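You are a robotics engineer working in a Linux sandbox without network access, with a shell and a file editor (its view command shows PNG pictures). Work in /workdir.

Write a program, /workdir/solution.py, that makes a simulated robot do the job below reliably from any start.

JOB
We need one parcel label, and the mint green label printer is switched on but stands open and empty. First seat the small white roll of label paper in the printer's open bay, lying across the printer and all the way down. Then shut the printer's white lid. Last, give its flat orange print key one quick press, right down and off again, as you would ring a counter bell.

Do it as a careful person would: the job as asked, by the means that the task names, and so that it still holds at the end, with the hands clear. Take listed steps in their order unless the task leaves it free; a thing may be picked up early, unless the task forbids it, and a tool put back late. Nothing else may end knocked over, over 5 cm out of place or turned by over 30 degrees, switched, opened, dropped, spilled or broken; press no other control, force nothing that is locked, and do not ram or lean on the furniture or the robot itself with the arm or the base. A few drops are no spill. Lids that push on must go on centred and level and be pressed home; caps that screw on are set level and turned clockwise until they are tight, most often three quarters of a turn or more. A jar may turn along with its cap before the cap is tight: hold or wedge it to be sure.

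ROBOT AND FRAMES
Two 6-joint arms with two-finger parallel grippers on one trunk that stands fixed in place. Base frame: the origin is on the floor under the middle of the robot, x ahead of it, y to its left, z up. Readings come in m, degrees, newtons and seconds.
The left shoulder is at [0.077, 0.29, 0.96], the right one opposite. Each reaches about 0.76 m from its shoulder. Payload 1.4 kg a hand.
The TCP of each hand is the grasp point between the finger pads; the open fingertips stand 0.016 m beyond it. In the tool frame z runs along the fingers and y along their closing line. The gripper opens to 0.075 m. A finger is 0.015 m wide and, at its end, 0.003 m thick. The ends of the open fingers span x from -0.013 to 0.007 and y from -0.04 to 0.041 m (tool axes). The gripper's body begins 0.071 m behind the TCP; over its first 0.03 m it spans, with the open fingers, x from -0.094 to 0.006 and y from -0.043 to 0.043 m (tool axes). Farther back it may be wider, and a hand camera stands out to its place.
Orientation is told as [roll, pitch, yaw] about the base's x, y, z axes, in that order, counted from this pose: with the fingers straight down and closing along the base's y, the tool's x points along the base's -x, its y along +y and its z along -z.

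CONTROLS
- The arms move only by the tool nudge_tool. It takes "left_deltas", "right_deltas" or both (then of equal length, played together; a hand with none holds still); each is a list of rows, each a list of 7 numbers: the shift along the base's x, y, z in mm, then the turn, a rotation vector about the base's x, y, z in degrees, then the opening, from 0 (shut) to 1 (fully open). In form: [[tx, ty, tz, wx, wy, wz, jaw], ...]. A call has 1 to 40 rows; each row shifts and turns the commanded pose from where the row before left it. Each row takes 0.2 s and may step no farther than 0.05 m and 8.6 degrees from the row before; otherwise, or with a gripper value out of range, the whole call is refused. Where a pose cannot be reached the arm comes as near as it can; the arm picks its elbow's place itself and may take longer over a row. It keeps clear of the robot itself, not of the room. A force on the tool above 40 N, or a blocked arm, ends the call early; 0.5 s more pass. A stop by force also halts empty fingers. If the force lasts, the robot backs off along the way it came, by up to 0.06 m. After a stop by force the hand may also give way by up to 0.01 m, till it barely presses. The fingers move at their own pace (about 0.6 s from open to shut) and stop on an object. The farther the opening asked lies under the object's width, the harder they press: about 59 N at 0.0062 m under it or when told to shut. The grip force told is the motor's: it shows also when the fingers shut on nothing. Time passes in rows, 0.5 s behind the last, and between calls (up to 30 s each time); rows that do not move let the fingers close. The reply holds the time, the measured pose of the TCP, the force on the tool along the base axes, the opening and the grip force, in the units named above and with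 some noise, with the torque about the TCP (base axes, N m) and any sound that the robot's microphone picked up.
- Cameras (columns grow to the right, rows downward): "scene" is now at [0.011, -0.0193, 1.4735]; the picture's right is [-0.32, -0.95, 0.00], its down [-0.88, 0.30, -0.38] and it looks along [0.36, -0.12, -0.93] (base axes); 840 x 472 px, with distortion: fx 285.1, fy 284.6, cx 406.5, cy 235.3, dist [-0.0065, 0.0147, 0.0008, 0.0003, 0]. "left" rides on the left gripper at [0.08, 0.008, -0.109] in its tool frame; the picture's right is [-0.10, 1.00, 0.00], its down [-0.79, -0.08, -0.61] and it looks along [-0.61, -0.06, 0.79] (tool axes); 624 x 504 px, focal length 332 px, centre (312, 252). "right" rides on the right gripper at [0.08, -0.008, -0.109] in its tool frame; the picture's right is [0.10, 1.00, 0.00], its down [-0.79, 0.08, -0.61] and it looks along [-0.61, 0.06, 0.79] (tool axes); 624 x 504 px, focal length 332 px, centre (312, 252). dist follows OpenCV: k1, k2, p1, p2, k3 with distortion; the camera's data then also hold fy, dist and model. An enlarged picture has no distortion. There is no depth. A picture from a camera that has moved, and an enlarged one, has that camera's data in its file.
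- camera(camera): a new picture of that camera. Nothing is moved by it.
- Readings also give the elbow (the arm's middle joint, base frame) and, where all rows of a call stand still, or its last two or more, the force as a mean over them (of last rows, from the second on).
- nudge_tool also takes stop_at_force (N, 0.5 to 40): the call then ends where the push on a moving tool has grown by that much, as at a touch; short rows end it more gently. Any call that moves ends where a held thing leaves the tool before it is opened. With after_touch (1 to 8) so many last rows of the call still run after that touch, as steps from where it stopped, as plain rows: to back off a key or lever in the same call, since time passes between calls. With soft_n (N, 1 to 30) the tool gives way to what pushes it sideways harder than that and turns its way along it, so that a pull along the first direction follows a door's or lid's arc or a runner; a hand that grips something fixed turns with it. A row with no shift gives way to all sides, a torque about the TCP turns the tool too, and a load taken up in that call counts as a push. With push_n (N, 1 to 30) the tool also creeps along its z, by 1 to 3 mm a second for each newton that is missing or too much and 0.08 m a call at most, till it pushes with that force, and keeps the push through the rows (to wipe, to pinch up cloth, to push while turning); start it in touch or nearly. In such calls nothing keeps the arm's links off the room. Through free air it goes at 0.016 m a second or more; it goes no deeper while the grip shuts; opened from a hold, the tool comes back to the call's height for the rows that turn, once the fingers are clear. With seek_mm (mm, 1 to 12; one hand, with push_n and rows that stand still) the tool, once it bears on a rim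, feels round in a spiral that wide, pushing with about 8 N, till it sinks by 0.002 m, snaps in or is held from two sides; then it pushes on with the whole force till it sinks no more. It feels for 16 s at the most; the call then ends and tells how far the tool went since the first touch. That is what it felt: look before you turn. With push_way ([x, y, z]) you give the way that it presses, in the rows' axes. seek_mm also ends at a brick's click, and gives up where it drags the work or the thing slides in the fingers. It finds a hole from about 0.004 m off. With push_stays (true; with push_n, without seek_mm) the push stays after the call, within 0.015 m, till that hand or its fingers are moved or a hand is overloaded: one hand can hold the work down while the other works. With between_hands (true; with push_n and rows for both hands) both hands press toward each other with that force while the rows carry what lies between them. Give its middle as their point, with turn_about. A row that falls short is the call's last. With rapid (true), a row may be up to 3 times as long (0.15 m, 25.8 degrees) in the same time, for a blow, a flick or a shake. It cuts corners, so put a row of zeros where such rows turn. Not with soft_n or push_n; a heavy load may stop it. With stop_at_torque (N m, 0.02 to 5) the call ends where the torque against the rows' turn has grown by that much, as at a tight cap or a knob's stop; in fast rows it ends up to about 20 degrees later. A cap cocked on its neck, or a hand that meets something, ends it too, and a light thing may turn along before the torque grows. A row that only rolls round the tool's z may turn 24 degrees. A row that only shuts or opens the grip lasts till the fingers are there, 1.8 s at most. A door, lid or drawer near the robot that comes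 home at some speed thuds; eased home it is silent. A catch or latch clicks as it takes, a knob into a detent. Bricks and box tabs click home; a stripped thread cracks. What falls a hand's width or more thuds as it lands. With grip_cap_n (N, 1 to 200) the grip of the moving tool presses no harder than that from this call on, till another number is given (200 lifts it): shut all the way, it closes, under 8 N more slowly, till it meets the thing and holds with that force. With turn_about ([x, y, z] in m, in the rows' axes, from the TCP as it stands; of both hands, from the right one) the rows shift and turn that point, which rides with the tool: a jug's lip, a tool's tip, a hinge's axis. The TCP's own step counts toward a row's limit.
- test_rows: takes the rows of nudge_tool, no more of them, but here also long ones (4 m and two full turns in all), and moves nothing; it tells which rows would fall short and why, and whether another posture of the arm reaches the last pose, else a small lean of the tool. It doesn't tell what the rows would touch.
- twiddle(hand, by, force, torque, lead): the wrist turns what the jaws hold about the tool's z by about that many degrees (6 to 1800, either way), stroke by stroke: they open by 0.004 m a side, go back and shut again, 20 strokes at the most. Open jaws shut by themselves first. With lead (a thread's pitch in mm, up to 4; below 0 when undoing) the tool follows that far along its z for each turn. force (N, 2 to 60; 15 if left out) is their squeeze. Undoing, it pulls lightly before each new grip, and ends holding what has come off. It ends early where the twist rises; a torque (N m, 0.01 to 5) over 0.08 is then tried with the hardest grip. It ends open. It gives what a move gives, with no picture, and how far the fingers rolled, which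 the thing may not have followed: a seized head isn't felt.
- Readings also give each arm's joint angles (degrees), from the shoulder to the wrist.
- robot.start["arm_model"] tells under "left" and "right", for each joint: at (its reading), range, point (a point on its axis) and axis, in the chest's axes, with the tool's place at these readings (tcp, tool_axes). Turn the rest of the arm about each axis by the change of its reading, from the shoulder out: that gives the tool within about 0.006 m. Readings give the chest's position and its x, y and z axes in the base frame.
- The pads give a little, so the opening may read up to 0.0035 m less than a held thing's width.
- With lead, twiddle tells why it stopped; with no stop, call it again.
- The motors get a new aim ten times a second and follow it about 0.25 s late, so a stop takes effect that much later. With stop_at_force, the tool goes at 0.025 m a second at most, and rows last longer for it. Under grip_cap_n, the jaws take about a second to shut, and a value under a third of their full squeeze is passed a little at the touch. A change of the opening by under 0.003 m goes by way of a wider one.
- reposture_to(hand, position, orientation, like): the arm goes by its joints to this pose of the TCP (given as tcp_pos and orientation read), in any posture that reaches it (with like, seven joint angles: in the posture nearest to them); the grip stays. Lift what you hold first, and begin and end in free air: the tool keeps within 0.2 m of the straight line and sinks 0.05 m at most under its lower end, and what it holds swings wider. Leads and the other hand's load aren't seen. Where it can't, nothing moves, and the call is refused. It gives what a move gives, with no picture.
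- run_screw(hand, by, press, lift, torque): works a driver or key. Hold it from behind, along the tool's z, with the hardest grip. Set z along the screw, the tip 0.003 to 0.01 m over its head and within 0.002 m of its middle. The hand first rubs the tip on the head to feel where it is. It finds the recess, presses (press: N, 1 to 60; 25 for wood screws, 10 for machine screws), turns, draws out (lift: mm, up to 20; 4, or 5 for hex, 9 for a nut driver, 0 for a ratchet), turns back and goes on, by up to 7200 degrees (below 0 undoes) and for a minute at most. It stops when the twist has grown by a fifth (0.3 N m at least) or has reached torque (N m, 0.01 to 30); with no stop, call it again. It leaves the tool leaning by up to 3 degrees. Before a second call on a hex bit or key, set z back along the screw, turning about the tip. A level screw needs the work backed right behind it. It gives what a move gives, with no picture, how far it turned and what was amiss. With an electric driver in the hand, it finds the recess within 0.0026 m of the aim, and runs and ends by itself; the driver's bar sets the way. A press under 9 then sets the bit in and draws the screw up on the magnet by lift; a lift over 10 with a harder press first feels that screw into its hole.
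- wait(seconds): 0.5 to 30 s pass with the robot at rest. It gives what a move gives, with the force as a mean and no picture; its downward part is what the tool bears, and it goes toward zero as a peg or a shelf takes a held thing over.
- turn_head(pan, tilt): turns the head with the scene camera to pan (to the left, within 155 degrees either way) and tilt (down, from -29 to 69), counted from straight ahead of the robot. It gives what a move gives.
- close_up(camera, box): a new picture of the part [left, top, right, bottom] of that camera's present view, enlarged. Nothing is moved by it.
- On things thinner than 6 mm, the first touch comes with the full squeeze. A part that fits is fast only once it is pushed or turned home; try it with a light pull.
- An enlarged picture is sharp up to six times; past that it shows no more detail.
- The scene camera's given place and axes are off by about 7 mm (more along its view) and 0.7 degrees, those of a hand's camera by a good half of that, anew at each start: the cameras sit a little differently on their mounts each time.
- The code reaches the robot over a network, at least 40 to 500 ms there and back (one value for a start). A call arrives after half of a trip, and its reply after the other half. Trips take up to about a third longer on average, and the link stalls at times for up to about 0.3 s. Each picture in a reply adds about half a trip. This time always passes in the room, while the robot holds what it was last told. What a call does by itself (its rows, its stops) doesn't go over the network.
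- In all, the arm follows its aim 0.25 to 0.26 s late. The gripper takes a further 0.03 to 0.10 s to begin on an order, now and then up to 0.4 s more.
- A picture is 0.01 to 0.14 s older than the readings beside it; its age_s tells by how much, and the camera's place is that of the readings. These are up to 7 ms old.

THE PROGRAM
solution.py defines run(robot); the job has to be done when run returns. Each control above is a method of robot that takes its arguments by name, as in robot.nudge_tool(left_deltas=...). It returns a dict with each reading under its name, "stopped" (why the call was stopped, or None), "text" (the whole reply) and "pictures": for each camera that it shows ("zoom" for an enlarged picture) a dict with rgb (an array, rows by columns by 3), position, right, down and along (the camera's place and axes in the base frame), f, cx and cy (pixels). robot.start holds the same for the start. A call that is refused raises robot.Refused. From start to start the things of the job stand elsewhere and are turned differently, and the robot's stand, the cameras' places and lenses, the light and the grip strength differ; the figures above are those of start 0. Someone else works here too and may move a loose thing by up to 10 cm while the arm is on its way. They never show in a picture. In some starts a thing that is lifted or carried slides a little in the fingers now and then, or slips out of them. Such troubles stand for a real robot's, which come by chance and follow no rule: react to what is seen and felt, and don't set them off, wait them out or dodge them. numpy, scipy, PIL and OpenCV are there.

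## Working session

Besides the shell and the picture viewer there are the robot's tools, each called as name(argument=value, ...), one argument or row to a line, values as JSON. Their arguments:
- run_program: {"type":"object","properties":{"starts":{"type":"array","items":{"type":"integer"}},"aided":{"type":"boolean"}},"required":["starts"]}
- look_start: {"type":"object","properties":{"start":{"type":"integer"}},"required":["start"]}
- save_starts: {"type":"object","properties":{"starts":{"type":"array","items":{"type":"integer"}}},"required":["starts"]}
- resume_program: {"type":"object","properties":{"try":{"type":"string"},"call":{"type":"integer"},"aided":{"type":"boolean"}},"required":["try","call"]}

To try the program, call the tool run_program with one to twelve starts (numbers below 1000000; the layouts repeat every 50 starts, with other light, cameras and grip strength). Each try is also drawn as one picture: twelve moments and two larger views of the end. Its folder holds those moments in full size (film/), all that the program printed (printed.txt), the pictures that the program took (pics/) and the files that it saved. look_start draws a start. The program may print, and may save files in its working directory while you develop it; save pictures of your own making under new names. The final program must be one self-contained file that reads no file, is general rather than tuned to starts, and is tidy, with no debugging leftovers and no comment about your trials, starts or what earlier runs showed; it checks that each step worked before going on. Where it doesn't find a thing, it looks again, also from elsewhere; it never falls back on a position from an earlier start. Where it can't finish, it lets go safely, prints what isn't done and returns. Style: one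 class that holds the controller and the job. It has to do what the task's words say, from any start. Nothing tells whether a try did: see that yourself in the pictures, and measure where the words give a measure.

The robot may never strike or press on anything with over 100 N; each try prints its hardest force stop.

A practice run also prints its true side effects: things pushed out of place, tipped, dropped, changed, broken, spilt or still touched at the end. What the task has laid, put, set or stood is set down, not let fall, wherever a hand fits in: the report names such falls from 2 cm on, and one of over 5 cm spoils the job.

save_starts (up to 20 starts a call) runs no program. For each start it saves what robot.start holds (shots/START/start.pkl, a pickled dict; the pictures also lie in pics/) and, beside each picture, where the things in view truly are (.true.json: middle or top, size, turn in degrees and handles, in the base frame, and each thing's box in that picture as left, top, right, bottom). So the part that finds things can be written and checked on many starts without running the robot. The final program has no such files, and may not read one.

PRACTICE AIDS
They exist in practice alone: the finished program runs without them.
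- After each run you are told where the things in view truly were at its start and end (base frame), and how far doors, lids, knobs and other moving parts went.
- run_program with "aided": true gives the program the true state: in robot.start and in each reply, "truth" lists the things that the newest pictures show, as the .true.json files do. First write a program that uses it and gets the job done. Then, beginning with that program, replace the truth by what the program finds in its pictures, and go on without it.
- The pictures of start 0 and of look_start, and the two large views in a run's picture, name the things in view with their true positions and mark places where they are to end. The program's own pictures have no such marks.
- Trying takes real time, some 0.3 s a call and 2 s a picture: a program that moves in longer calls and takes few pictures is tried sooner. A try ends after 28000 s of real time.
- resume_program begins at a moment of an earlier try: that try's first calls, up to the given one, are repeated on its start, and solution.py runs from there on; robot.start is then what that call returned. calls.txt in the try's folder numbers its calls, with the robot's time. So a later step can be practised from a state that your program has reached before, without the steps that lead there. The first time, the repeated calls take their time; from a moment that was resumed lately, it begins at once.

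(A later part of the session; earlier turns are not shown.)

View /workdir/v/lv.png

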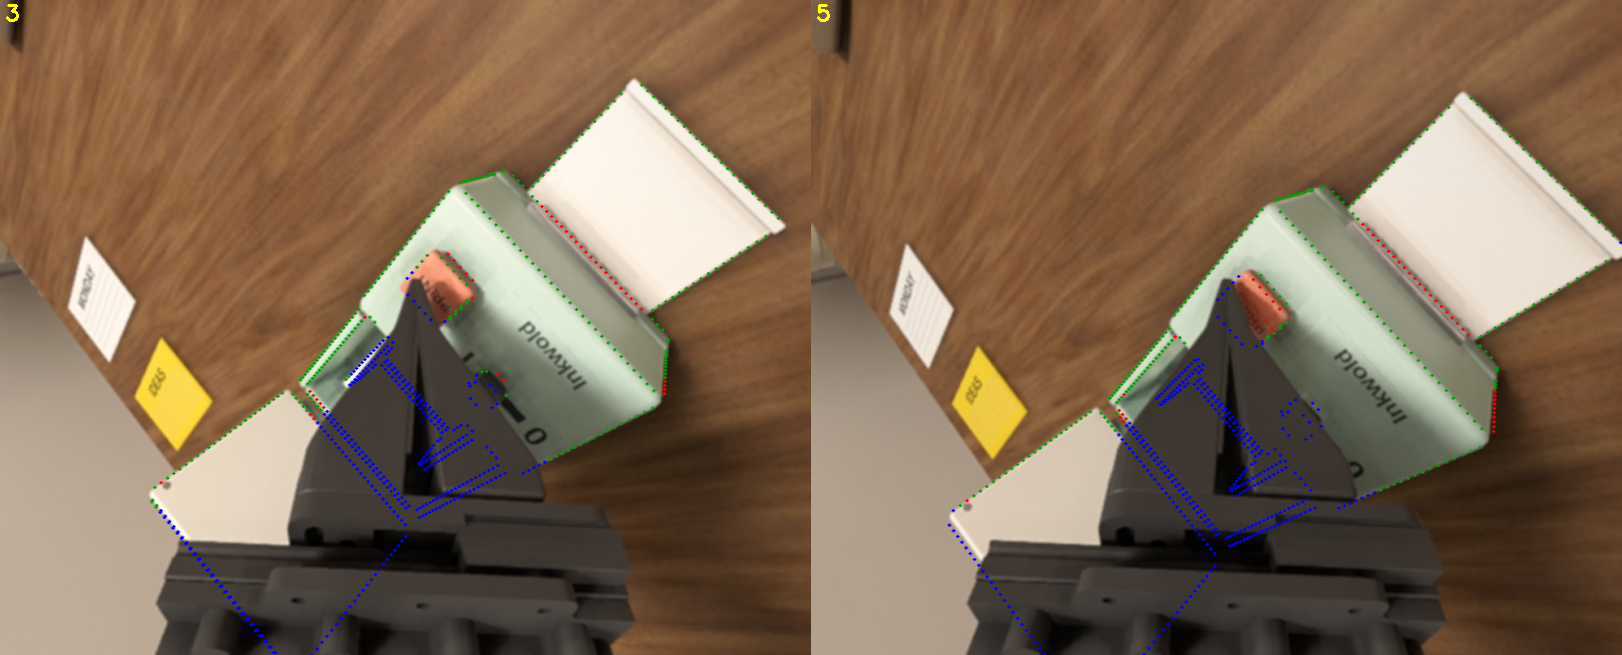

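```bash
cd /workdir; ls; wc -l p*_*.py; cat mkdev.sh; cat p1_geo.py p2_shapes.py
```

```text
ba.py
dbg.py
desk.py
dims.py
e1.py
e2.py
e3.py
e4.py
e5.py
e6.py
e7.py
e8.py
ex_common.py
fd.pkl
fing.py
fing2.py
fits.pkl
fr.py
fr2.py
g1.py
g2.py
g3.py
k0.py
k1.py
lib.py
lv.py
mk.py
mkdev.sh
mont.py
p1_geo.py
p2_shapes.py
p3_vision.py
p4_arm.py
p5_plan.py
p6_job.py
p9_dev.py
pics
rs.py
runs
shots
solution.py
start0
t1.py
t2.py
t3.py
tab.py
v
   70 p1_geo.py
  125 p2_shapes.py
  292 p3_vision.py
  129 p4_arm.py
  187 p5_plan.py
  380 p6_job.py
   86 p9_dev.py
 1269 total
cd /workdir; cat p[1-6]_*.py p9_dev.py $1 > solution.py; python3 -c "import ast;ast.parse(open('solution.py').read())"
"""Load a label roll into a label printer, shut its lid and tap its print key.

Lengths are in metres (shape tables in millimetres) and angles in degrees. A pose is a 4 x 4 matrix.
The printer's frame lies on the desk under the middle of the bay, x toward the output tray, z up.
The roll's frame lies in its middle, x along its axis.
"""
from collections import namedtuple

import cv2
import numpy as np
from scipy.spatial.transform import Rotation

MM = 0.001
X, Y, Z = np.eye(3)
DOWN = np.diag([-1.0, 1.0, -1.0])  # the tool's axes with the fingers straight down


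# ---------------------------------------------------------------- geometry

def turn(axis, degrees):
    vectors = np.multiply.outer(degrees, axis)
    return Rotation.from_rotvec(vectors.reshape(-1, 3), degrees=True).as_matrix().reshape(vectors.shape + (3,))


def turn_vector(rotation):
    return Rotation.from_matrix(rotation).as_rotvec(degrees=True)


def pose(position=(0, 0, 0), rotation=np.eye(3)):
    position, rotation = np.asarray(position, float), np.asarray(rotation, float)
    result = np.zeros(np.broadcast_shapes(position.shape[:-1], rotation.shape[:-2]) + (4, 4))
    result[..., :3, :3], result[..., :3, 3], result[..., 3, 3] = rotation, position, 1
    return result


def inverse(frame):
    return np.linalg.inv(frame)


def carry(frame, points):
    """Points given in a frame, as seen from outside it."""
    return points @ np.swapaxes(frame[..., :3, :3], -1, -2) + frame[..., None, :3, 3]


def shifted(frame, shift):
    return pose(frame[..., :3, 3] + shift, frame[..., :3, :3])


def unit(vectors):
    return vectors / (np.linalg.norm(vectors, axis=-1, keepdims=True) + 1e-12)


def heading(frame):
    return np.degrees(np.arctan2(frame[1, 0], frame[0, 0]))


def gap(a, b):
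    """Distance and angle between two poses."""
    return np.linalg.norm(a[:3, 3] - b[:3, 3]), np.linalg.norm(turn_vector(a[:3, :3] @ b[:3, :3].T))


def between(a, b, step=0.03, degrees=7.0):
    """Poses on the straight way from a to b, b included."""
    distance, angle = gap(a, b)
    count = int(np.ceil(max(distance / step, angle / degrees, 1e-6)))
    share = np.arange(1, count + 1) / count
    spin = turn_vector(b[:3, :3] @ a[:3, :3].T)
    return pose(a[:3, 3] + np.outer(share, b[:3, 3] - a[:3, 3]), turn(spin, share) @ a[:3, :3])


# ---------------------------------------------------------------- shapes

WOOD, MINT, WHITE = (125, 85, 55), (180, 210, 190), (225, 220, 212)
ORANGE, GREY, BLACK = (235, 140, 110), (85, 85, 90), (35, 35, 35)

DESK_HEIGHT = 0.75
ROLL_RADIUS, ROLL_HALF_LENGTH, CORE_RADIUS = 0.0155, 0.026, 0.0055
ROLL_WRAP = 0.0002  # the outermost turn of paper
HINGE = np.array([-44, 0, 54]) * MM
LID_OPEN = 105.0

# Boxes as x from, x to, y from, y to, z from, z to, edge radius, colour.
BODY_BOXES = [
    (-43, 107, -50, 50, 1.5, 12, 2, MINT),  # base
    (37, 107, -50, 50, 12, 58, 3, MINT),  # print head
    (-43, 37, 45, 50, 12, 48, 1, MINT),  # walls of the bay
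    (-43, 37, -50, -45, 12, 48, 1, MINT),
    (-43, -39, -45, 45, 12, 48, 1, MINT),
    (-28, 28, 29, 33, 12, 36, 1, WHITE),  # guides for the roll's ends
    (-28, 28, -33, -29, 12, 36, 1, WHITE),
    (12, 16, -29, 29, 12, 15, 0.5, WHITE),  # rails on the bay's floor
    (-16, -12, -29, 29, 12, 15, 0.5, WHITE),
    (66, 88, 17, 39, 60, 66.5, 2, ORANGE),  # print key
    (56, 68, -18, -6, 58, 68, 2, GREY),  # power switch
    (107, 157, -36, 36, 1.5, 5, 0.5, WHITE),  # output tray
    (156, 160, -36, 36, 1.5, 8.5, 1, WHITE),
]
LID_BOXES = [(1.5, 80.5, -50, 50, -5, 0, 1.5, WHITE), (73, 78.5, -15, 15, 0, 16, 1.5, WHITE)]  # plate and tab

# A finger in the tool's frame, y counted from its pad: its outline as the hand's camera sees it,
# and its cross sections as z, x from, x to, thickness.
FINGER_OUTLINE = np.array([
    (-43.8, 1.4, -30), (-34.9, 0.8, -20), (-17.5, -0.3, 0), (-10.4, -0.3, 8), (-4.8, 0, 16), (4.2, 0, 16),
    (7.3, 1.5, 16), (7.9, 4, 0), (7.2, 6.2, -10), (8.4, 8.6, -20), (8.4, 17.1, -40)]) * MM
FINGER_SECTIONS = np.array([
    (-71, -90, 8, 27), (-60, -82, 8, 26), (-40, -52, 8, 17), (-20, -35, 8, 8.6), (0, -17.5, 8, 4), (16, -4.5, 7, 2.5)]) * MM
FINGERTIP = np.array([1.5, 0, 16]) * MM
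FULL_OPENING = 0.075

Boxes = namedtuple("Boxes", "frames halves radii colours")


def lid_frame(angle):
    return pose(HINGE, turn(-Y, angle))


def printer_boxes(lid_angle, backing=0.0):
    """The printer with its lid at this angle (None: no lid), the lid made thicker at its back by backing."""
    rows = [(pose(), box) for box in BODY_BOXES]
    if lid_angle is not None:
        rows += [(lid_frame(lid_angle), box[:5] + (box[5] + backing / MM,) + box[6:]) for box in LID_BOXES]
    spans = np.array([box[:6] for _, box in rows], float).reshape(-1, 3, 2) * MM
    frames = np.array([frame for frame, _ in rows]) @ pose(spans.mean(2))
    return Boxes(frames, np.diff(spans)[..., 0] / 2, np.array([box[6] for _, box in rows]) * MM,
                 np.array([box[7] for _, box in rows], float))


def cast(boxes, eye, rays):
    """For each ray: the distance to the first box that it meets (or inf), that box and the face's normal."""
    axes = boxes.frames[:, :3, :3]
    start = np.einsum("bi,bij->bj", eye - boxes.frames[:, :3, 3], axes)
    way = rays @ axes + 1e-12
    middle, spread = -start[:, None] / way, boxes.halves[:, None] / np.abs(way)
    enter, leave = middle - spread, (middle + spread).min(2)
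    reach = enter.max(2)
    reach[(reach > leave) | (reach < 0)] = np.inf
    box, ray = reach.argmin(0), np.arange(len(rays))
    face = enter[box, ray].argmax(1)
    return reach[box, ray], box, -np.sign(way[box, ray, face])[:, None] * axes[box, :, face]


def distance_to(boxes, points):
    """Signed distance of each point from the nearest box."""
    axes = boxes.frames[:, :3, :3].astype(np.float32)
    local = (points - boxes.frames[:, None, :3, 3]).astype(np.float32) @ axes
    beyond = np.abs(local) - (boxes.halves - boxes.radii[:, None])[:, None].astype(np.float32)
    outside = np.sqrt((np.maximum(beyond, 0) ** 2).sum(2))
    return (outside + np.minimum(beyond.max(2), 0) - boxes.radii[:, None]).min(0)


def shell(low, high, spacing):
    """Points on the faces of a box given in millimetres."""
    ticks = [np.linspace(a, b, int(np.ceil((b - a) / spacing)) + 1) for a, b in zip(low, high)]
    grid = np.stack(np.meshgrid(*ticks), -1).reshape(-1, 3)
    return grid[((grid == low) | (grid == high)).any(1)] * MM


def tube(centre, axis, radius, half_length, rings):
    """Points on a cylinder's mantle."""
    ring = turn(axis, np.arange(0, 360, 22.5)) @ (radius * Y)
    return (centre + ring + np.linspace(-half_length, half_length, rings)[:, None, None] * axis).reshape(-1, 3)


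ROLL_POINTS = tube(np.zeros(3), X, ROLL_RADIUS, ROLL_HALF_LENGTH, 5)


def finger_slices(opening, side):
    """A finger as cross sections of points, from its root to its end."""
    slices = []
    for z in np.r_[-71:-20:8.5, -20:17:4.5] * MM:
        low, high, thickness = (np.interp(z, FINGER_SECTIONS[:, 0], column) for column in FINGER_SECTIONS.T[1:])
        xs = np.linspace(low, high, int((high - low) / 0.01) + 2)
        slices.append(np.array([(x, opening / 2 + thickness, z) for x in xs] + [(x, opening / 2, z) for x in (low, high)])
                      * (1, side, 1))
    return slices


def hand_points(opening):
    """Points on the fingers, the gripper's body, the wrist and the hand's camera, in the tool's frame."""
    fingers = finger_slices(opening, 1) + finger_slices(opening, -1)
    return np.vstack(fingers + [
        shell((-94, -43, -95), (6, 43, -71), 15), shell((62, -26, -140), (108, 26, -92), 25),
        shell((-10, -8, -130), (62, 8, -115), 18), tube(np.array([-44, 0, -130]) * MM, Z, 0.031, 0.025, 3),
        tube(np.array([-44, 0, -220]) * MM, Z, 0.055, 0.05, 4)])


def hand_solids(opening):
    """Convex pieces of the gripper that its own camera sees."""
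    solids = [shell((-94, -50, -90), (4, 50, -68), 200)]
    for side in (1, -1):
        slices = finger_slices(opening, side)
        solids += [np.vstack(pair) for pair in zip(slices, slices[1:])]
    return solids
```

```bash
cd /workdir; cat p3_vision.py
```

```text
# ---------------------------------------------------------------- vision

View = namedtuple("View", "camera focal centre rgb features clear")
Edges = namedtuple("Edges", "points across contrast")  # places, directions across, colour steps that way (or zeros)
Fit = namedtuple("Fit", "pose match count")  # match: the share of the expected edges that is really there
WORK_AREA = np.array([(0.15, -0.55, DESK_HEIGHT), (0.82, 0.55, DESK_HEIGHT)])  # as far as the arms reach


def features(rgb):
    """Brightness and two hue channels, whose steps depend little on exposure and colour cast."""
    red, green, blue = np.moveaxis(np.log(np.asarray(rgb, np.float32) + 12), -1, 0)
    return np.stack([(red + green + blue) / 5, 2 * (green - red), 1.2 * (blue - green)], -1)


def lit(colour, upness):
    return features(np.asarray(colour) * (0.62 + 0.38 * np.clip(upness, 0, 1))[..., None])


def make_view(picture):
    rgb, focal, centre = picture["rgb"], picture["f"], np.array([picture["cx"], picture["cy"]]) - 0.5
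    if "dist" in picture:
        lens = np.array([[focal, 0, centre[0]], [0, picture["fy"], centre[1]], [0, 0, 1]])
        plain = np.array([[focal, 0, centre[0]], [0, focal, centre[1]], [0, 0, 1]])
        rgb = cv2.undistort(rgb, lens, np.asarray(picture["dist"], float), None, plain)
    axes = Rotation.from_matrix(np.column_stack([picture["right"], picture["down"], picture["along"]]))
    rgb = cv2.GaussianBlur(rgb.astype(np.float32), (0, 0), 0.7)
    return View(pose(picture["position"], axes.as_matrix()), focal, centre, rgb, features(rgb),
                np.ones(rgb.shape[:2], np.uint8))


def project(view, points):
    local = carry(inverse(view.camera), np.atleast_2d(points))
    return view.centre + view.focal * local[..., :2] / np.maximum(local[..., 2:], 0.01)


def on_plane(view, pixels, height):
    """Where the pixels' rays meet the level plane at this height."""
    rays = np.column_stack([(pixels - view.centre) / view.focal, np.ones(len(pixels))]) @ view.camera[:3, :3].T
    eye = view.camera[:3, 3]
    return eye + rays * (height - eye[2]) / np.minimum(rays[:, 2:], -0.05)


def masked(view, solids, margin):
    """The view with the convex hulls of these point sets marked as hidden."""
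    hidden = np.zeros_like(view.clear)
    for points in solids:
        outline = np.clip(project(view, points), -5000, 5000).round().astype(np.int32)
        cv2.fillConvexPoly(hidden, cv2.convexHull(outline), 1)
    return view._replace(clear=view.clear & (1 - cv2.dilate(hidden, np.ones((2 * margin + 1,) * 2, np.uint8))))


def sample(image, pixels):
    pixels = pixels.astype(np.float32)
    return cv2.remap(image, pixels[..., 0], pixels[..., 1], cv2.INTER_LINEAR, borderValue=0)


def box_edges(boxes, eye, spacing=0.003):
    """Points on the edges of the boxes that show from the eye."""
    parts = []
    for index, (frame, half, radius) in enumerate(zip(boxes.frames, boxes.halves, boxes.radii)):
        for k in range(3):
            i, j = (k + 1) % 3, (k + 2) % 3
            run = half[k] - radius - 0.001
            count = int(2 * run / spacing + 0.5)
            if count < 1:
                continue
            places = np.outer((2 * np.arange(count) + 1 - count) / count * run, frame[:3, k]) + frame[:3, 3]
            for a, b in ((1, 1), (1, -1), (-1, 1), (-1, -1)):
                first, second = a * frame[:3, i], b * frame[:3, j]
                parts.append(np.hstack([places + first * half[i] + second * half[j],
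                                        np.tile(np.r_[frame[:3, k], first, second, index], (count, 1))]))
    table = np.vstack(parts)
    sight = table[:, :3] - eye
    facing = np.stack([(sight * table[:, 6:9]).sum(1) < 0, (sight * table[:, 9:12]).sum(1) < 0])
    table, crease = table[facing.any(0)], facing.all(0)[facing.any(0)]
    points, outward, owner = table[:, :3], table[:, 6:9] + table[:, 9:12], table[:, 12].astype(int)
    across = unit(np.cross(points - eye, table[:, 3:6]))
    across *= np.sign((across * outward).sum(1, keepdims=True) + 1e-9)
    distance = np.linalg.norm(points - eye, axis=1)
    looks, own, hidden = [], False, False
    for side in (1, -1):
        reach, box, normal = cast(boxes, eye, unit(points + side * 0.0007 * across - eye))
        met = np.isfinite(reach)
        looks.append(np.where(met[:, None], lit(boxes.colours[box], normal[:, 2]), features(WOOD)))
        own = own | (met & (box == owner))
        hidden = hidden | ((reach < distance - 0.004) & (box != owner))
    contrast = looks[0] - looks[1]
    rounded = points + boxes.radii[owner, None] * (np.where(crease[:, None], unit(outward), across) - outward)
    telling = (np.linalg.norm(contrast[:, 1:], axis=1) > 0.15) | (contrast[:, 0] < -0.15) | crease
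    keep = own & ~hidden & telling & (np.linalg.norm(contrast, axis=1) > 0.15)
    return Edges(rounded[keep], across[keep], contrast[keep])


def roll_edges(eye, up):
    """Points on the outline, the near rim and the core of the roll on the desk, as they show from the eye."""
    angles, radius = np.radians(np.arange(0, 360, 9)), ROLL_RADIUS + ROLL_WRAP
    ring = np.outer(np.cos(angles), Y) + np.outer(np.sin(angles), Z)
    front = ring @ eye > radius
    outside, mantle = features(WOOD), lit(WHITE, ring @ up)
    parts = []
    for end in (1, -1):
        rim = end * ROLL_HALF_LENGTH * X + radius * ring
        across = unit(np.cross(rim - eye, np.cross(X, ring)))
        if end * eye[0] > ROLL_HALF_LENGTH + 0.1 * np.linalg.norm(eye):
            across *= np.sign((across * ring).sum(1, keepdims=True))
            face = lit(WHITE, end * up[0]) - 0.16 * X
            parts.append((rim, across, np.where(front[:, None], mantle, outside) - face))
            core = rim - (radius - CORE_RADIUS) * ring
            parts.append((core[::3], across[::3], np.tile(0.2 * X, (len(core[::3]), 1))))
        else:
            across *= np.sign(end * across[:, :1])
            parts.append((rim[front], across[front], (outside - mantle)[front]))
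    toward = unit(eye * (Y + Z))
    lean = radius / max(np.hypot(eye[1], eye[2]), 1.01 * radius)
    line = np.outer(np.linspace(-0.92, 0.92, 20) * ROLL_HALF_LENGTH, X)
    for side in (1, -1):
        normal = lean * toward + side * np.sqrt(1 - lean ** 2) * np.cross(X, toward)
        parts.append((line + radius * normal, np.tile(normal, (len(line), 1)),
                      np.tile(outside - lit(WHITE, normal @ up), (len(line), 1))))
    return Edges(*map(np.vstack, zip(*parts)))


def some(edges, keep):
    return Edges(*(column[keep] for column in edges))


def printer_shape(lid_angle):
    """A shape gives the edges of a thing at a pose, as they show from an eye in the thing's frame."""
    boxes = printer_boxes(lid_angle)
    return lambda frame, eye: box_edges(boxes, eye)


def roll_on_desk(frame, eye):
    edges = roll_edges(eye, frame[2, :3])
    return some(edges, np.linalg.norm(edges.contrast, axis=1) > 0.15)


def roll_anywhere(frame, eye):
    edges = roll_edges(eye, frame[2, :3])
    return edges._replace(contrast=0 * edges.contrast)


def roll_by_printer(printer, lid_angle):
    boxes = printer_boxes(lid_angle)

    def shape(frame, eye):
        edges, local = roll_anywhere(frame, eye), inverse(printer) @ frame
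        sight = (edges.points - eye) @ local[:3, :3].T
        reach = cast(boxes, carry(local, eye[None])[0], unit(sight))[0]
        return some(edges, reach > np.linalg.norm(sight, axis=1) - 0.001)

    return shape


def finger_shape(opening):
    points, ways = [], []
    for side in (1, -1):
        outline = (FINGER_OUTLINE + opening / 2 * Y) * (1, side, 1)
        for a, b in zip(outline, outline[1:]):
            count = max(1, int(np.linalg.norm(b - a) / 0.0015))
            points += [a + (b - a) * (k + 0.5) / count for k in range(count)]
            ways += [side * (b - a)] * count
    points, contrast = np.array(points), np.tile(features(WOOD) - features(BLACK), (len(points), 1))
    return lambda frame, eye: Edges(points, unit(np.cross(ways, points - eye)), contrast)


def shown(view, shape, frame):
    """The shape's edges for a thing at this pose, with their pixels and normals in the picture."""
    edges = shape(frame, (inverse(frame) @ view.camera)[:3, 3])
    pixels = project(view, carry(frame, edges.points))
    return edges, pixels, unit(project(view, carry(frame, edges.points + 1e-4 * edges.across)) - pixels)


def find_steps(view, pixels, normals, contrast, span):
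    """Along each normal: how far off the expected colour step lies, how strong it is, and whether it can show."""
    offsets = np.arange(-span - 1, span + 2)
    line = pixels[:, None] + offsets[:, None] * normals[:, None]
    steps, clear = np.gradient(sample(view.features, line), axis=1), sample(view.clear, line) > 0
    if contrast.any():
        slope = np.einsum("nkc,nc->nk", steps, contrast) / (contrast ** 2).sum(1, keepdims=True)
    else:
        slope = np.linalg.norm(steps, axis=2) / 0.5
    slope = slope * (clear & np.roll(clear, 1, 1) & np.roll(clear, -1, 1))
    inner = slope[:, 1:-1]
    peaks = np.where((inner >= slope[:, :-2]) & (inner >= slope[:, 2:]), np.minimum(inner, 0.25), 0)
    best = (peaks * np.exp(-0.5 * (offsets[1:-1] / (0.8 * span)) ** 2)).argmax(1)
    # The logarithm pulls a step toward its dark side, so its exact place comes from the plain colours.
    near = offsets[best + 1, None] + np.arange(-3, 4)
    colours = sample(view.rgb, pixels[:, None] + near[..., None] * normals[:, None])
    rise = np.einsum("nkc,nc->nk", colours[:, 2:] - colours[:, :-2], colours[:, 4] - colours[:, 2])
    row, top = np.arange(len(pixels)), rise[:, 1:-1].argmax(1)
    before, at, after = (rise[row, top + k] for k in range(3))
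    shift = np.clip(0.5 * (before - after) / np.minimum(before - 2 * at + after, -1e-6), -0.5, 0.5)
    return near[row, top + 2] + shift, peaks[row, best], clear[:, span - 1:span + 4].all(1)


def refine(view, shape, guess, slack, pivot=None, spans=(10, 6, 4, 3)):
    """Fit a thing's pose to the picture. slack: how far it may shift along and turn about the guess's axes."""
    pivot = guess[:3, 3] if pivot is None else pivot
    slack, axes = np.asarray(slack, float), guess[:3, :3]

    def moved(change):
        spin = turn(axes @ (change * slack)[3:], 1.0)
        return pose(pivot - spin @ pivot + axes @ (change * slack)[:3], spin) @ guess

    change = np.zeros(6)
    for span in spans:
        edges, pixels, normals = shown(view, shape, moved(change))
        if len(pixels) < 12:
            return Fit(guess, 0.0, 0)
        offset, strength, clear = find_steps(view, pixels, normals, edges.contrast, span)
        found = clear & (strength > 0.04)
        size = np.linalg.norm(edges.contrast, axis=1)
        trust = found * np.minimum(strength / 0.15, 1) * np.where(size > 0, np.minimum(size / 0.5, 1), 1)

        def miss(change):
            return ((project(view, carry(moved(change), edges.points)) - pixels) * normals).sum(1) - offset

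        slopes = np.column_stack([(miss(change + 0.01 * step) - miss(change)) * 100 for step in np.eye(6)])
        for scale in (span / 2, span / 3, span / 4, span / 4):
            error = miss(change)
            weight = 0.25 * trust / (1 + (error / scale) ** 2) / max(scale, 1)
            change = change - np.linalg.solve(slopes.T * weight @ slopes + np.eye(6),
                                              slopes.T @ (weight * error) + change)
    agree = found & (np.abs(miss(change)) < 1.5)
    return Fit(moved(change), agree.sum() / max(clear.sum(), 12), int(agree.sum()))


def best_fit(view, shape, guesses, slack, pivot=None):
    return max((refine(view, shape, guess, slack, pivot) for guess in guesses), key=lambda fit: fit.match)


def lid_angle(view, printer):
    def match(angle):
        edges, pixels, normals = shown(view, printer_shape(angle), printer)
        offset, strength, clear = find_steps(view, pixels, normals, edges.contrast, 3)
        return ((strength > 0.04) * np.exp(-0.5 * (offset / 1.2) ** 2))[clear].mean()

    rough = max(np.linspace(0, LID_OPEN, 36), key=match)
    return max(np.clip(rough + np.arange(-2, 3), 0, LID_OPEN), key=match)


def search(view, shape, guess, size, spread, turns, keep=3):
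    """The likeliest poses of a thing of this size within spread of the guess, turned on the desk by any of turns."""
    distance = np.linalg.norm(guess[:3, 3] - view.camera[:3, 3])
    blur = max(1.0, 0.018 * size * view.focal / distance)
    smooth = cv2.GaussianBlur(view.features, (0, 0), blur)
    slopes = np.concatenate([np.gradient(smooth, axis=1), np.gradient(smooth, axis=0)], 2) * 2.5 * blur
    slopes = np.pad(slopes * view.clear[..., None], ((1, 1), (1, 1), (0, 0)))
    span = spread * view.focal / distance
    steps = np.arange(-span, span + 1, max(1.5 * blur, span / 16))
    shifts = np.stack(np.meshgrid(steps, steps), -1).reshape(-1, 2)
    ranked = []
    for angle in turns:
        frame = pose(guess[:3, 3], turn(guess[:3, 2], angle) @ guess[:3, :3])
        edges, pixels, normals = shown(view, shape, frame)
        few = slice(None, None, len(pixels) // 200 + 1)
        expected = (edges.contrast / (edges.contrast ** 2).sum(1, keepdims=True))[few]
        expected = np.hstack([expected * normals[few, :1], expected * normals[few, 1:]]).astype(np.float32)
        at = np.clip(pixels[few] + shifts[:, None] + 1.5, 0, np.array(slopes.shape[1::-1]) - 1).astype(int)
        score = np.clip(np.einsum("snc,nc->sn", slopes[at[..., 1], at[..., 0]], expected), -0.6, 0.6).mean(1)
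        centre = project(view, frame[:3, 3]) + shifts[score.argmax()]
        ranked.append((score.max(), pose(on_plane(view, centre, frame[2, 3])[0], frame[:3, :3])))
    return [frame for _, frame in sorted(ranked, key=lambda entry: -entry[0])[:keep]]


def pale_patches(view, height, least, most):
    """Places within reach, nearest first, where something paler than the desk covers least to most square metres."""
    middle = project(view, WORK_AREA.mean(0))[0].round().astype(int)
    desk = np.median(view.features[max(middle[1] - 60, 0):middle[1] + 60, max(middle[0] - 90, 0):middle[0] + 90], (0, 1))
    pale = (view.features[..., 1] > desk[1] + 0.35) & (view.features[..., 0] > desk[0] + 0.1)
    _, _, stats, centres = cv2.connectedComponentsWithStats(
        cv2.morphologyEx(pale.astype(np.uint8), cv2.MORPH_OPEN, np.ones((2, 2), np.uint8)))
    places = on_plane(view, centres[1:], height)
    depths = (places - view.camera[:3, 3]) @ view.camera[:3, 2]
    areas = stats[1:, cv2.CC_STAT_AREA] * (depths / view.focal) ** 2
    fitting = (areas > least) & (areas < most) & ((places > WORK_AREA[0]) & (places < WORK_AREA[1]))[:, :2].all(1)
    return sorted(places[fitting], key=lambda place: np.linalg.norm(place - WORK_AREA.mean(0)))


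def free_spots(view, printer, roll=None):
    """Places on bare desk, no nearer to its edge than the printer or the roll."""
    nearest = carry(printer, np.array([(-0.04, -0.05, 0), (-0.04, 0.05, 0), (0.1, -0.05, 0), (0.1, 0.05, 0)]))[:, 0].min()
    nearest = nearest + 0.04 if roll is None else min(nearest + 0.04, roll[0, 3] + 0.01)
    x, y = combinations(np.arange(nearest, 0.66, 0.03), np.arange(-0.3, 0.28, 0.03))
    spots = np.column_stack([x, y, np.full(len(x), printer[2, 3])])
    around = spots[:, None] + np.column_stack(combinations(*[np.linspace(-0.045, 0.045, 13)] * 2, [0]))
    looks = sample(cv2.GaussianBlur(view.features, (0, 0), 1), project(view, around))
    odd = np.abs(looks - np.median(looks, (0, 1))).max(1) > (0.4, 0.3, 0.3)
    return spots[~odd.any(1)]
```

```bash
cd /workdir; cat p4_arm.py p5_plan.py
```

```text
# ---------------------------------------------------------------- arms

SIDES = {"left": 1, "right": -1}
JOINT_LOW = np.array([-148, -88, 14, -88, 2, -118.0])  # the elbow is straight at 14 degrees
JOINT_HIGH = np.array([173, 118, 175, 88, 178, 118.0])
SHOULDER_OFFSET, UPPER_ARM, WRIST_LINK = 0.02, 0.264, 0.074
FOREARM, FOREARM_KINK = np.hypot(0.245, 0.06), np.arctan2(0.06, 0.245)
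WRIST_TO_TCP = np.array([0.044, 0, 0.1663])


def arm_base(hand):
    return np.array([0.06, 0.3 * SIDES[hand], 0.96])


def joints_for(hand, tools):
    """The six joint angles for poses of the tool; a pose too far away gets a straight elbow."""
    x, z = tools[..., :3, 0], tools[..., :3, 2]
    wrist = tools[..., :3, 3] - tools[..., :3, :3] @ WRIST_TO_TCP - arm_base(hand)
    swing = np.arctan2(wrist[..., 1], wrist[..., 0])
    cos, sin = np.cos(swing), np.sin(swing)
    pitch = np.arctan2(z[..., 0] * cos + z[..., 1] * sin, -z[..., 2])
    out = np.hypot(wrist[..., 0], wrist[..., 1]) - SHOULDER_OFFSET - WRIST_LINK * np.sin(pitch)
    up = wrist[..., 2] + WRIST_LINK * np.cos(pitch)
    bend = np.arccos(np.clip((out ** 2 + up ** 2 - UPPER_ARM ** 2 - FOREARM ** 2) / (2 * UPPER_ARM * FOREARM), -1, 1))
    shoulder = np.arctan2(out, up) - np.arctan2(FOREARM * np.sin(bend), UPPER_ARM + FOREARM * np.cos(bend))
    elbow = bend + FOREARM_KINK
    back = -np.stack([np.cos(pitch) * cos, np.cos(pitch) * sin, np.sin(pitch)], -1)
    roll = np.arctan2((np.cross(back, x) * z).sum(-1), (back * x).sum(-1))
    sideways = np.arcsin(np.clip(z[..., 1] * cos - z[..., 0] * sin, -1, 1))
    side = SIDES[hand]
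    return np.degrees(np.stack([-side * swing, shoulder, elbow, np.pi - pitch - shoulder - elbow,
                                np.pi / 2 + side * sideways, -side * roll], -1))


def tool_at(hand, joints):
    """The tool's poses for rows of joint angles."""
    side = SIDES[hand]
    swing, shoulder, elbow, flex, sideways, roll = np.moveaxis(np.asarray(joints, float), -1, 0)
    chain = pose(arm_base(hand), turn(Z, -side * swing))
    chain = chain @ pose(SHOULDER_OFFSET * X, turn(Y, shoulder)) @ pose(UPPER_ARM * Z, turn(Y, elbow - 90))
    chain = chain @ pose((0.245, 0, 0.06), turn(Y, flex - 90)) @ pose(-WRIST_LINK * Z, turn(X, side * (sideways - 90)))
    return chain @ pose(rotation=turn(Z, side * roll) @ DOWN) @ pose(WRIST_TO_TCP)


def joint_room(hand, tools):
    """How many degrees the nearest joint is from its end; an almost straight elbow counts as near it."""
    joints = joints_for(hand, tools)
    room = np.minimum(joints - JOINT_LOW, JOINT_HIGH - joints)
    room[..., 2] = (room[..., 2] - 8) * 0.6
    return room.min(-1)


def strain(hand, tools):
    """The cost of holding each series of poses (last axis but two): lean and nearness to the joints' ends."""
    room = joint_room(hand, tools).min(-1)
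    lean = np.degrees(np.arccos(np.clip(-tools[..., 2, 2], -1, 1))).max(-1)
    return np.where(room < 1, np.inf, (lean / 30) ** 2 + (np.maximum(11 - room, 0) / 4) ** 2)


def clearance(tools, points, printer, boxes):
    """For each pose of the tool: the least distance of its points from the printer, and from the desk."""
    local = carry(inverse(printer) @ tools, points)
    near = (np.abs(local - (0.04, 0, 0)) < (0.16, 0.09, 0.175)).all(-1)
    distance = np.full(near.shape, 0.04)
    if near.any():
        distance[near] = np.minimum(distance_to(boxes, local[near]), 0.04)
    return distance.min(-1), local[..., 2].min(-1)


def tightness(distance, least, ample):
    """A cost that is zero at an ample distance, 6 at the least distance and infinite below it."""
    return np.where(distance < least, np.inf, 6 * (np.maximum(ample - distance, 0) / (ample - least)) ** 2)


def cheapest(costs, further_costs, limit=np.inf, batch=16, patience=None):
    """Index and size of the least sum of costs and further_costs(indices), which is asked as seldom as can be."""
    order, best = np.argsort(costs)[:patience], (None, limit)
    for first in range(0, len(order), batch):
        chosen = order[first:first + batch]
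        chosen = chosen[costs[chosen] < best[1]]
        if not len(chosen):
            break
        totals = costs[chosen] + further_costs(chosen)
        if totals.min() < best[1]:
            best = chosen[totals.argmin()], totals.min()
    return best if best[0] is not None else (None, np.inf)


def combinations(*choices):
    return [axis.ravel() for axis in np.meshgrid(*choices, indexing="ij")]


def joint_way(hand, corners, step=0.04):
    """Poses along straight joint moves through the corners, each within one row of the one before."""
    poses = []
    for a, b in zip(corners, corners[1:]):
        fine = tool_at(hand, np.linspace(a, b, 9))
        distance, angle = np.max([gap(p, q) for p, q in zip(fine, fine[1:])], 0) * 8
        count = int(np.ceil(max(distance / step, angle / 7.5, 1e-6)))
        poses.append(tool_at(hand, np.linspace(a, b, count + 1)[1:]))
    return np.concatenate(poses)


def route(hand, start, goal, points, printer, boxes):
    """A way through free air: straight in the joints, or over points above the two ends."""
    def raised(tool):
        inward = unit((arm_base(hand) - tool[:3, 3]) * (1, 1, 0))
        shifts = [up * Z + back * inward for up, back in
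                  ((0, 0), (0.03, 0), (0.06, 0), (0.1, 0), (0.05, 0.04), (0.1, 0.06), (0.15, 0.05), (0.15, 0.12))]
        shifts += [-0.05 * tool[:3, 2], -0.1 * tool[:3, 2]]
        return np.clip(joints_for(hand, shifted(tool, np.array(shifts))), JOINT_LOW + 2, JOINT_HIGH - 2)

    def free(tools):
        return np.minimum(*clearance(tools, points, printer, boxes))

    firsts, lasts = raised(start), raised(goal)
    corners = [[firsts[0], a, b, lasts[0]] for a in firsts for b in lasts]
    lengths = np.array([np.linalg.norm(np.diff(tool_at(hand, c)[:, :3, 3], axis=0), axis=1).sum() for c in corners])
    at_start, at_goal = free(np.array([start, goal]))

    def crowding(chosen):
        way = joint_way(hand, corners[chosen[0]], 0.015)
        wanted = np.minimum(at_start + 0.3 * np.linalg.norm(way[:, :3, 3] - start[:3, 3], axis=1),
                            at_goal + 0.3 * np.linalg.norm(way[:, :3, 3] - goal[:3, 3], axis=1))
        return np.array([40 * max((np.minimum(wanted - 0.003, 0.035) - free(way)).max(), 0)])

    return corners[cheapest(lengths, crowding, batch=1)[0]]


# ---------------------------------------------------------------- grasps

Plan = namedtuple("Plan", "cost hand pose grip", defaults=(np.inf, None, None, None))  # grip: the roll in the tool's frame
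SLANTS = (0, 5, 10, 15, 20, 25, 30, 35, 40, 45, -10, -20)  # above 0 the camera's side of the hand is the lower one
SEAT = np.array([0, 0, 0.012 + ROLL_RADIUS])
PICK_OPENING, NARROW_OPENING, RELEASE_OPENING = 0.052, 0.043, 0.038
GRIP_DEPTHS = (0.0105, 0.008, 0.006)
PICK_LOOKS, SEAT_LOOKS = (0.085, 0.035), (0.062, 0.029)  # how far above its goal the hand stops to look
PUSH_LOOK, TAP_LOOKS = 0.04, (0.04, 0.009)
KEY = np.array([77, 28, 66.5]) * MM
TAP_DEPTH = 0.018  # the soft arm presses by aiming this far below the key


def resting_poses():
    """Ways in which the roll may lie in the bay: seated, beside its seat, on one guide, or askew on the rails."""
    rows = [(0, 0, 27.5, 90, 0), (0, 0, 27.5, 84, 0), (0, 0, 27.5, 96, 0)]
    rows += [(x, 0, 30, yaw, 0) for x in (-21, -13, 13, 21) for yaw in (82, 98)]
    rows += [(x, side * y, z, 90, side * tilt) for x in (-10, 0, 10) for side in (1, -1) for y, z, tilt in ((3, 39, 29), (10, 42, 36))]
    rows += [(0, y, 30.5, yaw, 0) for y in (-8, 0, 8) for yaw in (-40, -20, 0, 20, 40)]
    table = np.array(rows, float)
    return pose(table[:, :3] * MM, turn(Z, table[:, 3]) @ turn(-Y, table[:, 4]))


RESTING_POSES = resting_poses()


def is_seated(roll):
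    return (np.abs(roll[:3, 3] - SEAT) < (0.007, 0.007, 0.005)).all() and abs(roll[1, 0]) > np.cos(np.radians(12))


def grip_for(slant, depth):
    """A grip across the roll, the fingers slanted along it and their ends this deep beyond its axis."""
    depth = depth - 0.0055 * np.abs(np.sin(np.radians(slant)))
    along = depth * np.tan(np.radians(22 - slant))
    return pose(FINGERTIP, turn(Y, slant)) @ pose(-np.multiply.outer(along, X) - np.multiply.outer(depth, Z))


def backed(tools, distances):
    """The tool's poses drawn back along the fingers."""
    return tools[..., None, :, :] @ pose(-np.multiply.outer(distances, Z))


def lifted(tools, heights, up=Z):
    return shifted(tools[..., None, :, :], np.multiply.outer(heights, up))


def lying(frame, up):
    """The frame turned as little as needed for its x to lie square to up, with its z against up."""
    x = unit(frame[:3, 0] - up * (frame[:3, 0] @ up))
    return pose(frame[:3, 3], np.column_stack([x, np.cross(x, up), -up]))


def pick_opening(roll, printer):
    """The fingers open less wide for a roll that lies in the bay."""
    return NARROW_OPENING if np.linalg.norm((inverse(printer) @ roll)[:2, 3]) < 0.045 else PICK_OPENING


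def plan_pick(hand, slant, roll, printer, lid, limit=40):
    """The tool's pose for taking the roll from where it lies, with the fingers slanted so."""
    flip, lean, depth = combinations((0, 180), np.arange(-32, 33, 4), GRIP_DEPTHS)
    roll, grips = lying(roll, printer[:3, 2]), grip_for(slant, depth)
    tools = roll @ pose(rotation=turn(Z, flip) @ turn(X, lean)) @ inverse(grips)
    ways = backed(tools, np.r_[0, PICK_LOOKS])
    costs = strain(hand, ways) + (GRIP_DEPTHS[0] - depth) / 0.002
    if costs.min() > limit:
        return Plan()
    points, boxes = hand_points(pick_opening(roll, printer)), printer_boxes(lid)
    over_desk = ROLL_RADIUS - (carry(tools, points) - roll[:3, 3]).dot(roll[:3, 2]).max(-1)
    best, cost = cheapest(costs + tightness(over_desk, -0.002, 0.0045), lambda chosen: tightness(
        clearance(ways[chosen], points, printer, boxes)[0].min(-1), 0.001, 0.02), limit)
    return Plan() if best is None else Plan(cost, hand, tools[best], grips[best])


def plan_laying(hand, grip, spots, taker, slant, printer, lid, limit=40):
    """The roll's pose on one of the spots of the desk, where the taker can grasp it with its fingers slanted so."""
    spot, yaw, lean = combinations(range(len(spots)), np.arange(0, 360, 20), (0, -12, 12, -24, 24))
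    rolls = pose(spots[spot] + ROLL_RADIUS * Z, turn(Z, yaw) @ DOWN @ turn(X, lean))
    ways = backed(rolls @ inverse(grip), np.r_[0, PICK_LOOKS])
    takes = backed(rolls[::5, None] @ pose(rotation=turn(Z, (0, 0, 0, 180, 180, 180)) @ turn(X, (-16, 0, 16) * 2))
                   @ inverse(grip_for(slant, GRIP_DEPTHS[0])), np.r_[0, PICK_LOOKS])
    costs = strain(hand, ways) + np.repeat(strain(taker, takes).min(1), 5)

    def trouble(chosen):
        from_printer, from_desk = clearance(ways[chosen[0]], hand_points(PICK_OPENING), printer, printer_boxes(lid))
        taking = plan_pick(taker, slant, rolls[chosen[0]], printer, lid).cost
        return np.array([tightness(from_printer.min(), 0.015, 0.035) + tightness(from_desk[0], -0.002, 0.0045) + taking / 2])

    best, cost = cheapest(costs, trouble, limit, batch=1, patience=150)
    return Plan() if best is None else Plan(cost, hand, rolls[best], grip)


def plan_seating(hand, grip, printer, limit=40):
    """Where in the printer's frame the roll is let go: on the bay's floor, or as little above it as reach allows."""
    flip, lean, back, height = combinations((90, -90), np.arange(-12, 52, 3), (0, 0.004, 0.008),
                                            (0, 0.004, 0.008, 0.012, 0.016, 0.022, 0.03))
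    rolls = pose(SEAT + np.outer(height, Z) - np.outer(back, X), turn(Y, lean) @ turn(Z, flip) @ DOWN)
    tools = printer @ rolls @ inverse(grip)
    ways = lifted(tools, np.r_[0, SEAT_LOOKS], printer[:3, 2])
    points, boxes = hand_points(RELEASE_OPENING), printer_boxes(LID_OPEN, backing=0.04)
    points = points[points[:, 2] < 0.004]
    costs = strain(hand, ways) + back / 0.008 + height / 0.005 + (height / 0.012) ** 2
    best, cost = cheapest(costs, lambda chosen: tightness(
        clearance(tools[chosen], points, printer, boxes)[0], 0, 0.006), limit)
    return Plan() if best is None else Plan(cost, hand, rolls[best], grip)


def leanings(hand, point):
    """A spread of the tool's orientations for work at this point."""
    out = point - arm_base(hand)
    pitch, sideways, roll = combinations(np.arange(0, 81, 8), (-30, -15, 0, 15, 30), np.arange(-105, 106, 15))
    return turn(Z, np.degrees(np.arctan2(out[1], out[0]))) @ turn(Y, -pitch) @ turn(X, sideways) @ turn(Z, roll) @ DOWN


def tip_at(points, rotations):
    return pose(points, rotations) @ pose(-FINGERTIP)


def lid_limit(points, margin=0.0):
    """The widest angle of the lid that these points in the printer's frame leave room for."""
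    x, y, z = np.moveaxis(points - HINGE, -1, 0)
    reach, angle, limit = np.hypot(x, z), np.degrees(np.arctan2(z, x)), 180.0
    angle = np.where(angle < -90, angle + 360, angle)
    for near, far, _, half_width, _, height in np.array([box[:6] for box in LID_BOXES]) * MM:
        swept = (reach > near - margin) & (reach < far + margin) & (np.abs(y) < half_width + margin)
        lead = np.degrees(np.arcsin(np.minimum((height + margin) / (reach + 1e-9), 1)))
        limit = np.minimum(limit, np.where(swept, angle - lead, 180).min(-1))
    return limit


def plan_push(hand, printer, lid, goal, limit=40):
    """The poses, in the printer's frame, by which the shut fingers sweep the lid from its angle down to the goal."""
    rotations = printer[:3, :3].T @ leanings(hand, carry(printer @ lid_frame(lid), 0.06 * X[None])[0])
    which, across, radius, lead = combinations(range(len(rotations)), (-0.04, -0.03, 0.03, 0.04), (0.06, 0.068), (14, 24, 36))
    angles = np.linspace(lid + lead, goal, 7, axis=1)
    tips = carry(lid_frame(angles), (np.outer(radius, X) + np.outer(across, Y))[:, None, None])[:, :, 0]
    ways = tip_at(tips, rotations[which, None])
    ways = np.concatenate([shifted(ways[:, :1], PUSH_LOOK * Z), ways], 1)
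    costs = strain(hand, printer @ ways) + (radius - 0.06) / 0.008 + (np.abs(across) - 0.03) / 0.01 + lead / 40
    points, body = hand_points(0), printer_boxes(None)
    fingers = points[:, 2] > -0.05

    def trouble(index):
        local = carry(ways[index], points)
        pushed = lid_limit(local[1:, fingers]).clip(0, lid)
        jerky = np.diff(pushed) < 2.2 * np.diff(angles[index])
        if jerky.any() or (lid_limit(local[1:, ~fingers], 0.01) < pushed).any():
            return np.inf
        return tightness(np.min(clearance(ways[index, -3:], points[points[:, 2] < 0.01], pose(), body)), 0.003, 0.012)

    def troubles(chosen):
        free = lid_limit(carry(ways[chosen, :2], points[fingers]), 0.006).min(1) > lid
        return np.array([trouble(index) if behind else np.inf for index, behind in zip(chosen, free)])

    best, cost = cheapest(costs, troubles, limit)
    return Plan() if best is None else Plan(cost, hand, ways[best])


def plan_tap(hand, printer, limit=40):
    """The tool's pose, in the printer's frame, with the ends of the shut fingers on the print key."""
    rotations = printer[:3, :3].T @ leanings(hand, carry(printer, KEY[None])[0])
    points = hand_points(0)
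    ends = carry(pose(rotation=rotations), points[points[:, 2] > 0.012])
    weights = np.exp((ends[..., 2:].min(1, keepdims=True) - ends[..., 2:]) / 0.001)
    tools = pose(KEY - (weights * ends).sum(1) / weights.sum(1), rotations)
    costs = strain(hand, printer @ lifted(tools, np.r_[-TAP_DEPTH, TAP_LOOKS]))
    best, cost = cheapest(costs, lambda chosen: tightness(np.minimum(
        *clearance(tools[chosen], points[points[:, 2] < 0], pose(), printer_boxes(0))), 0.004, 0.014), limit)
    return Plan() if best is None else Plan(cost, hand, tools[best])


def standoff(hand, tool, points, printer, lid):
    """A pose near this one from which the hand can look at the printer without coming close to it."""
    back, up = combinations(np.arange(0, 0.13, 0.03), np.arange(0, 0.13, 0.03))
    wanted = joints_for(hand, shifted(backed(tool, back), np.outer(up, Z)))
    tools = tool_at(hand, np.clip(wanted, JOINT_LOW + (3, 3, 10, 3, 3, 3), JOINT_HIGH - 3))
    room = np.minimum(*clearance(tools, points, printer, printer_boxes(lid)))
    return tools[np.argmin(np.linalg.norm(tools[:, :3, 3] - tool[:3, 3], axis=1) + 6 * np.maximum(0.038 - room, 0))]


def best_plan(planner, choices, limit=40):
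    """The cheapest of the plans that planner(*choice, limit) makes."""
    best = Plan()
    for choice in choices:
        best = min(best, planner(*choice, limit=min(best.cost, limit)), key=lambda plan: plan.cost)
    return best
```

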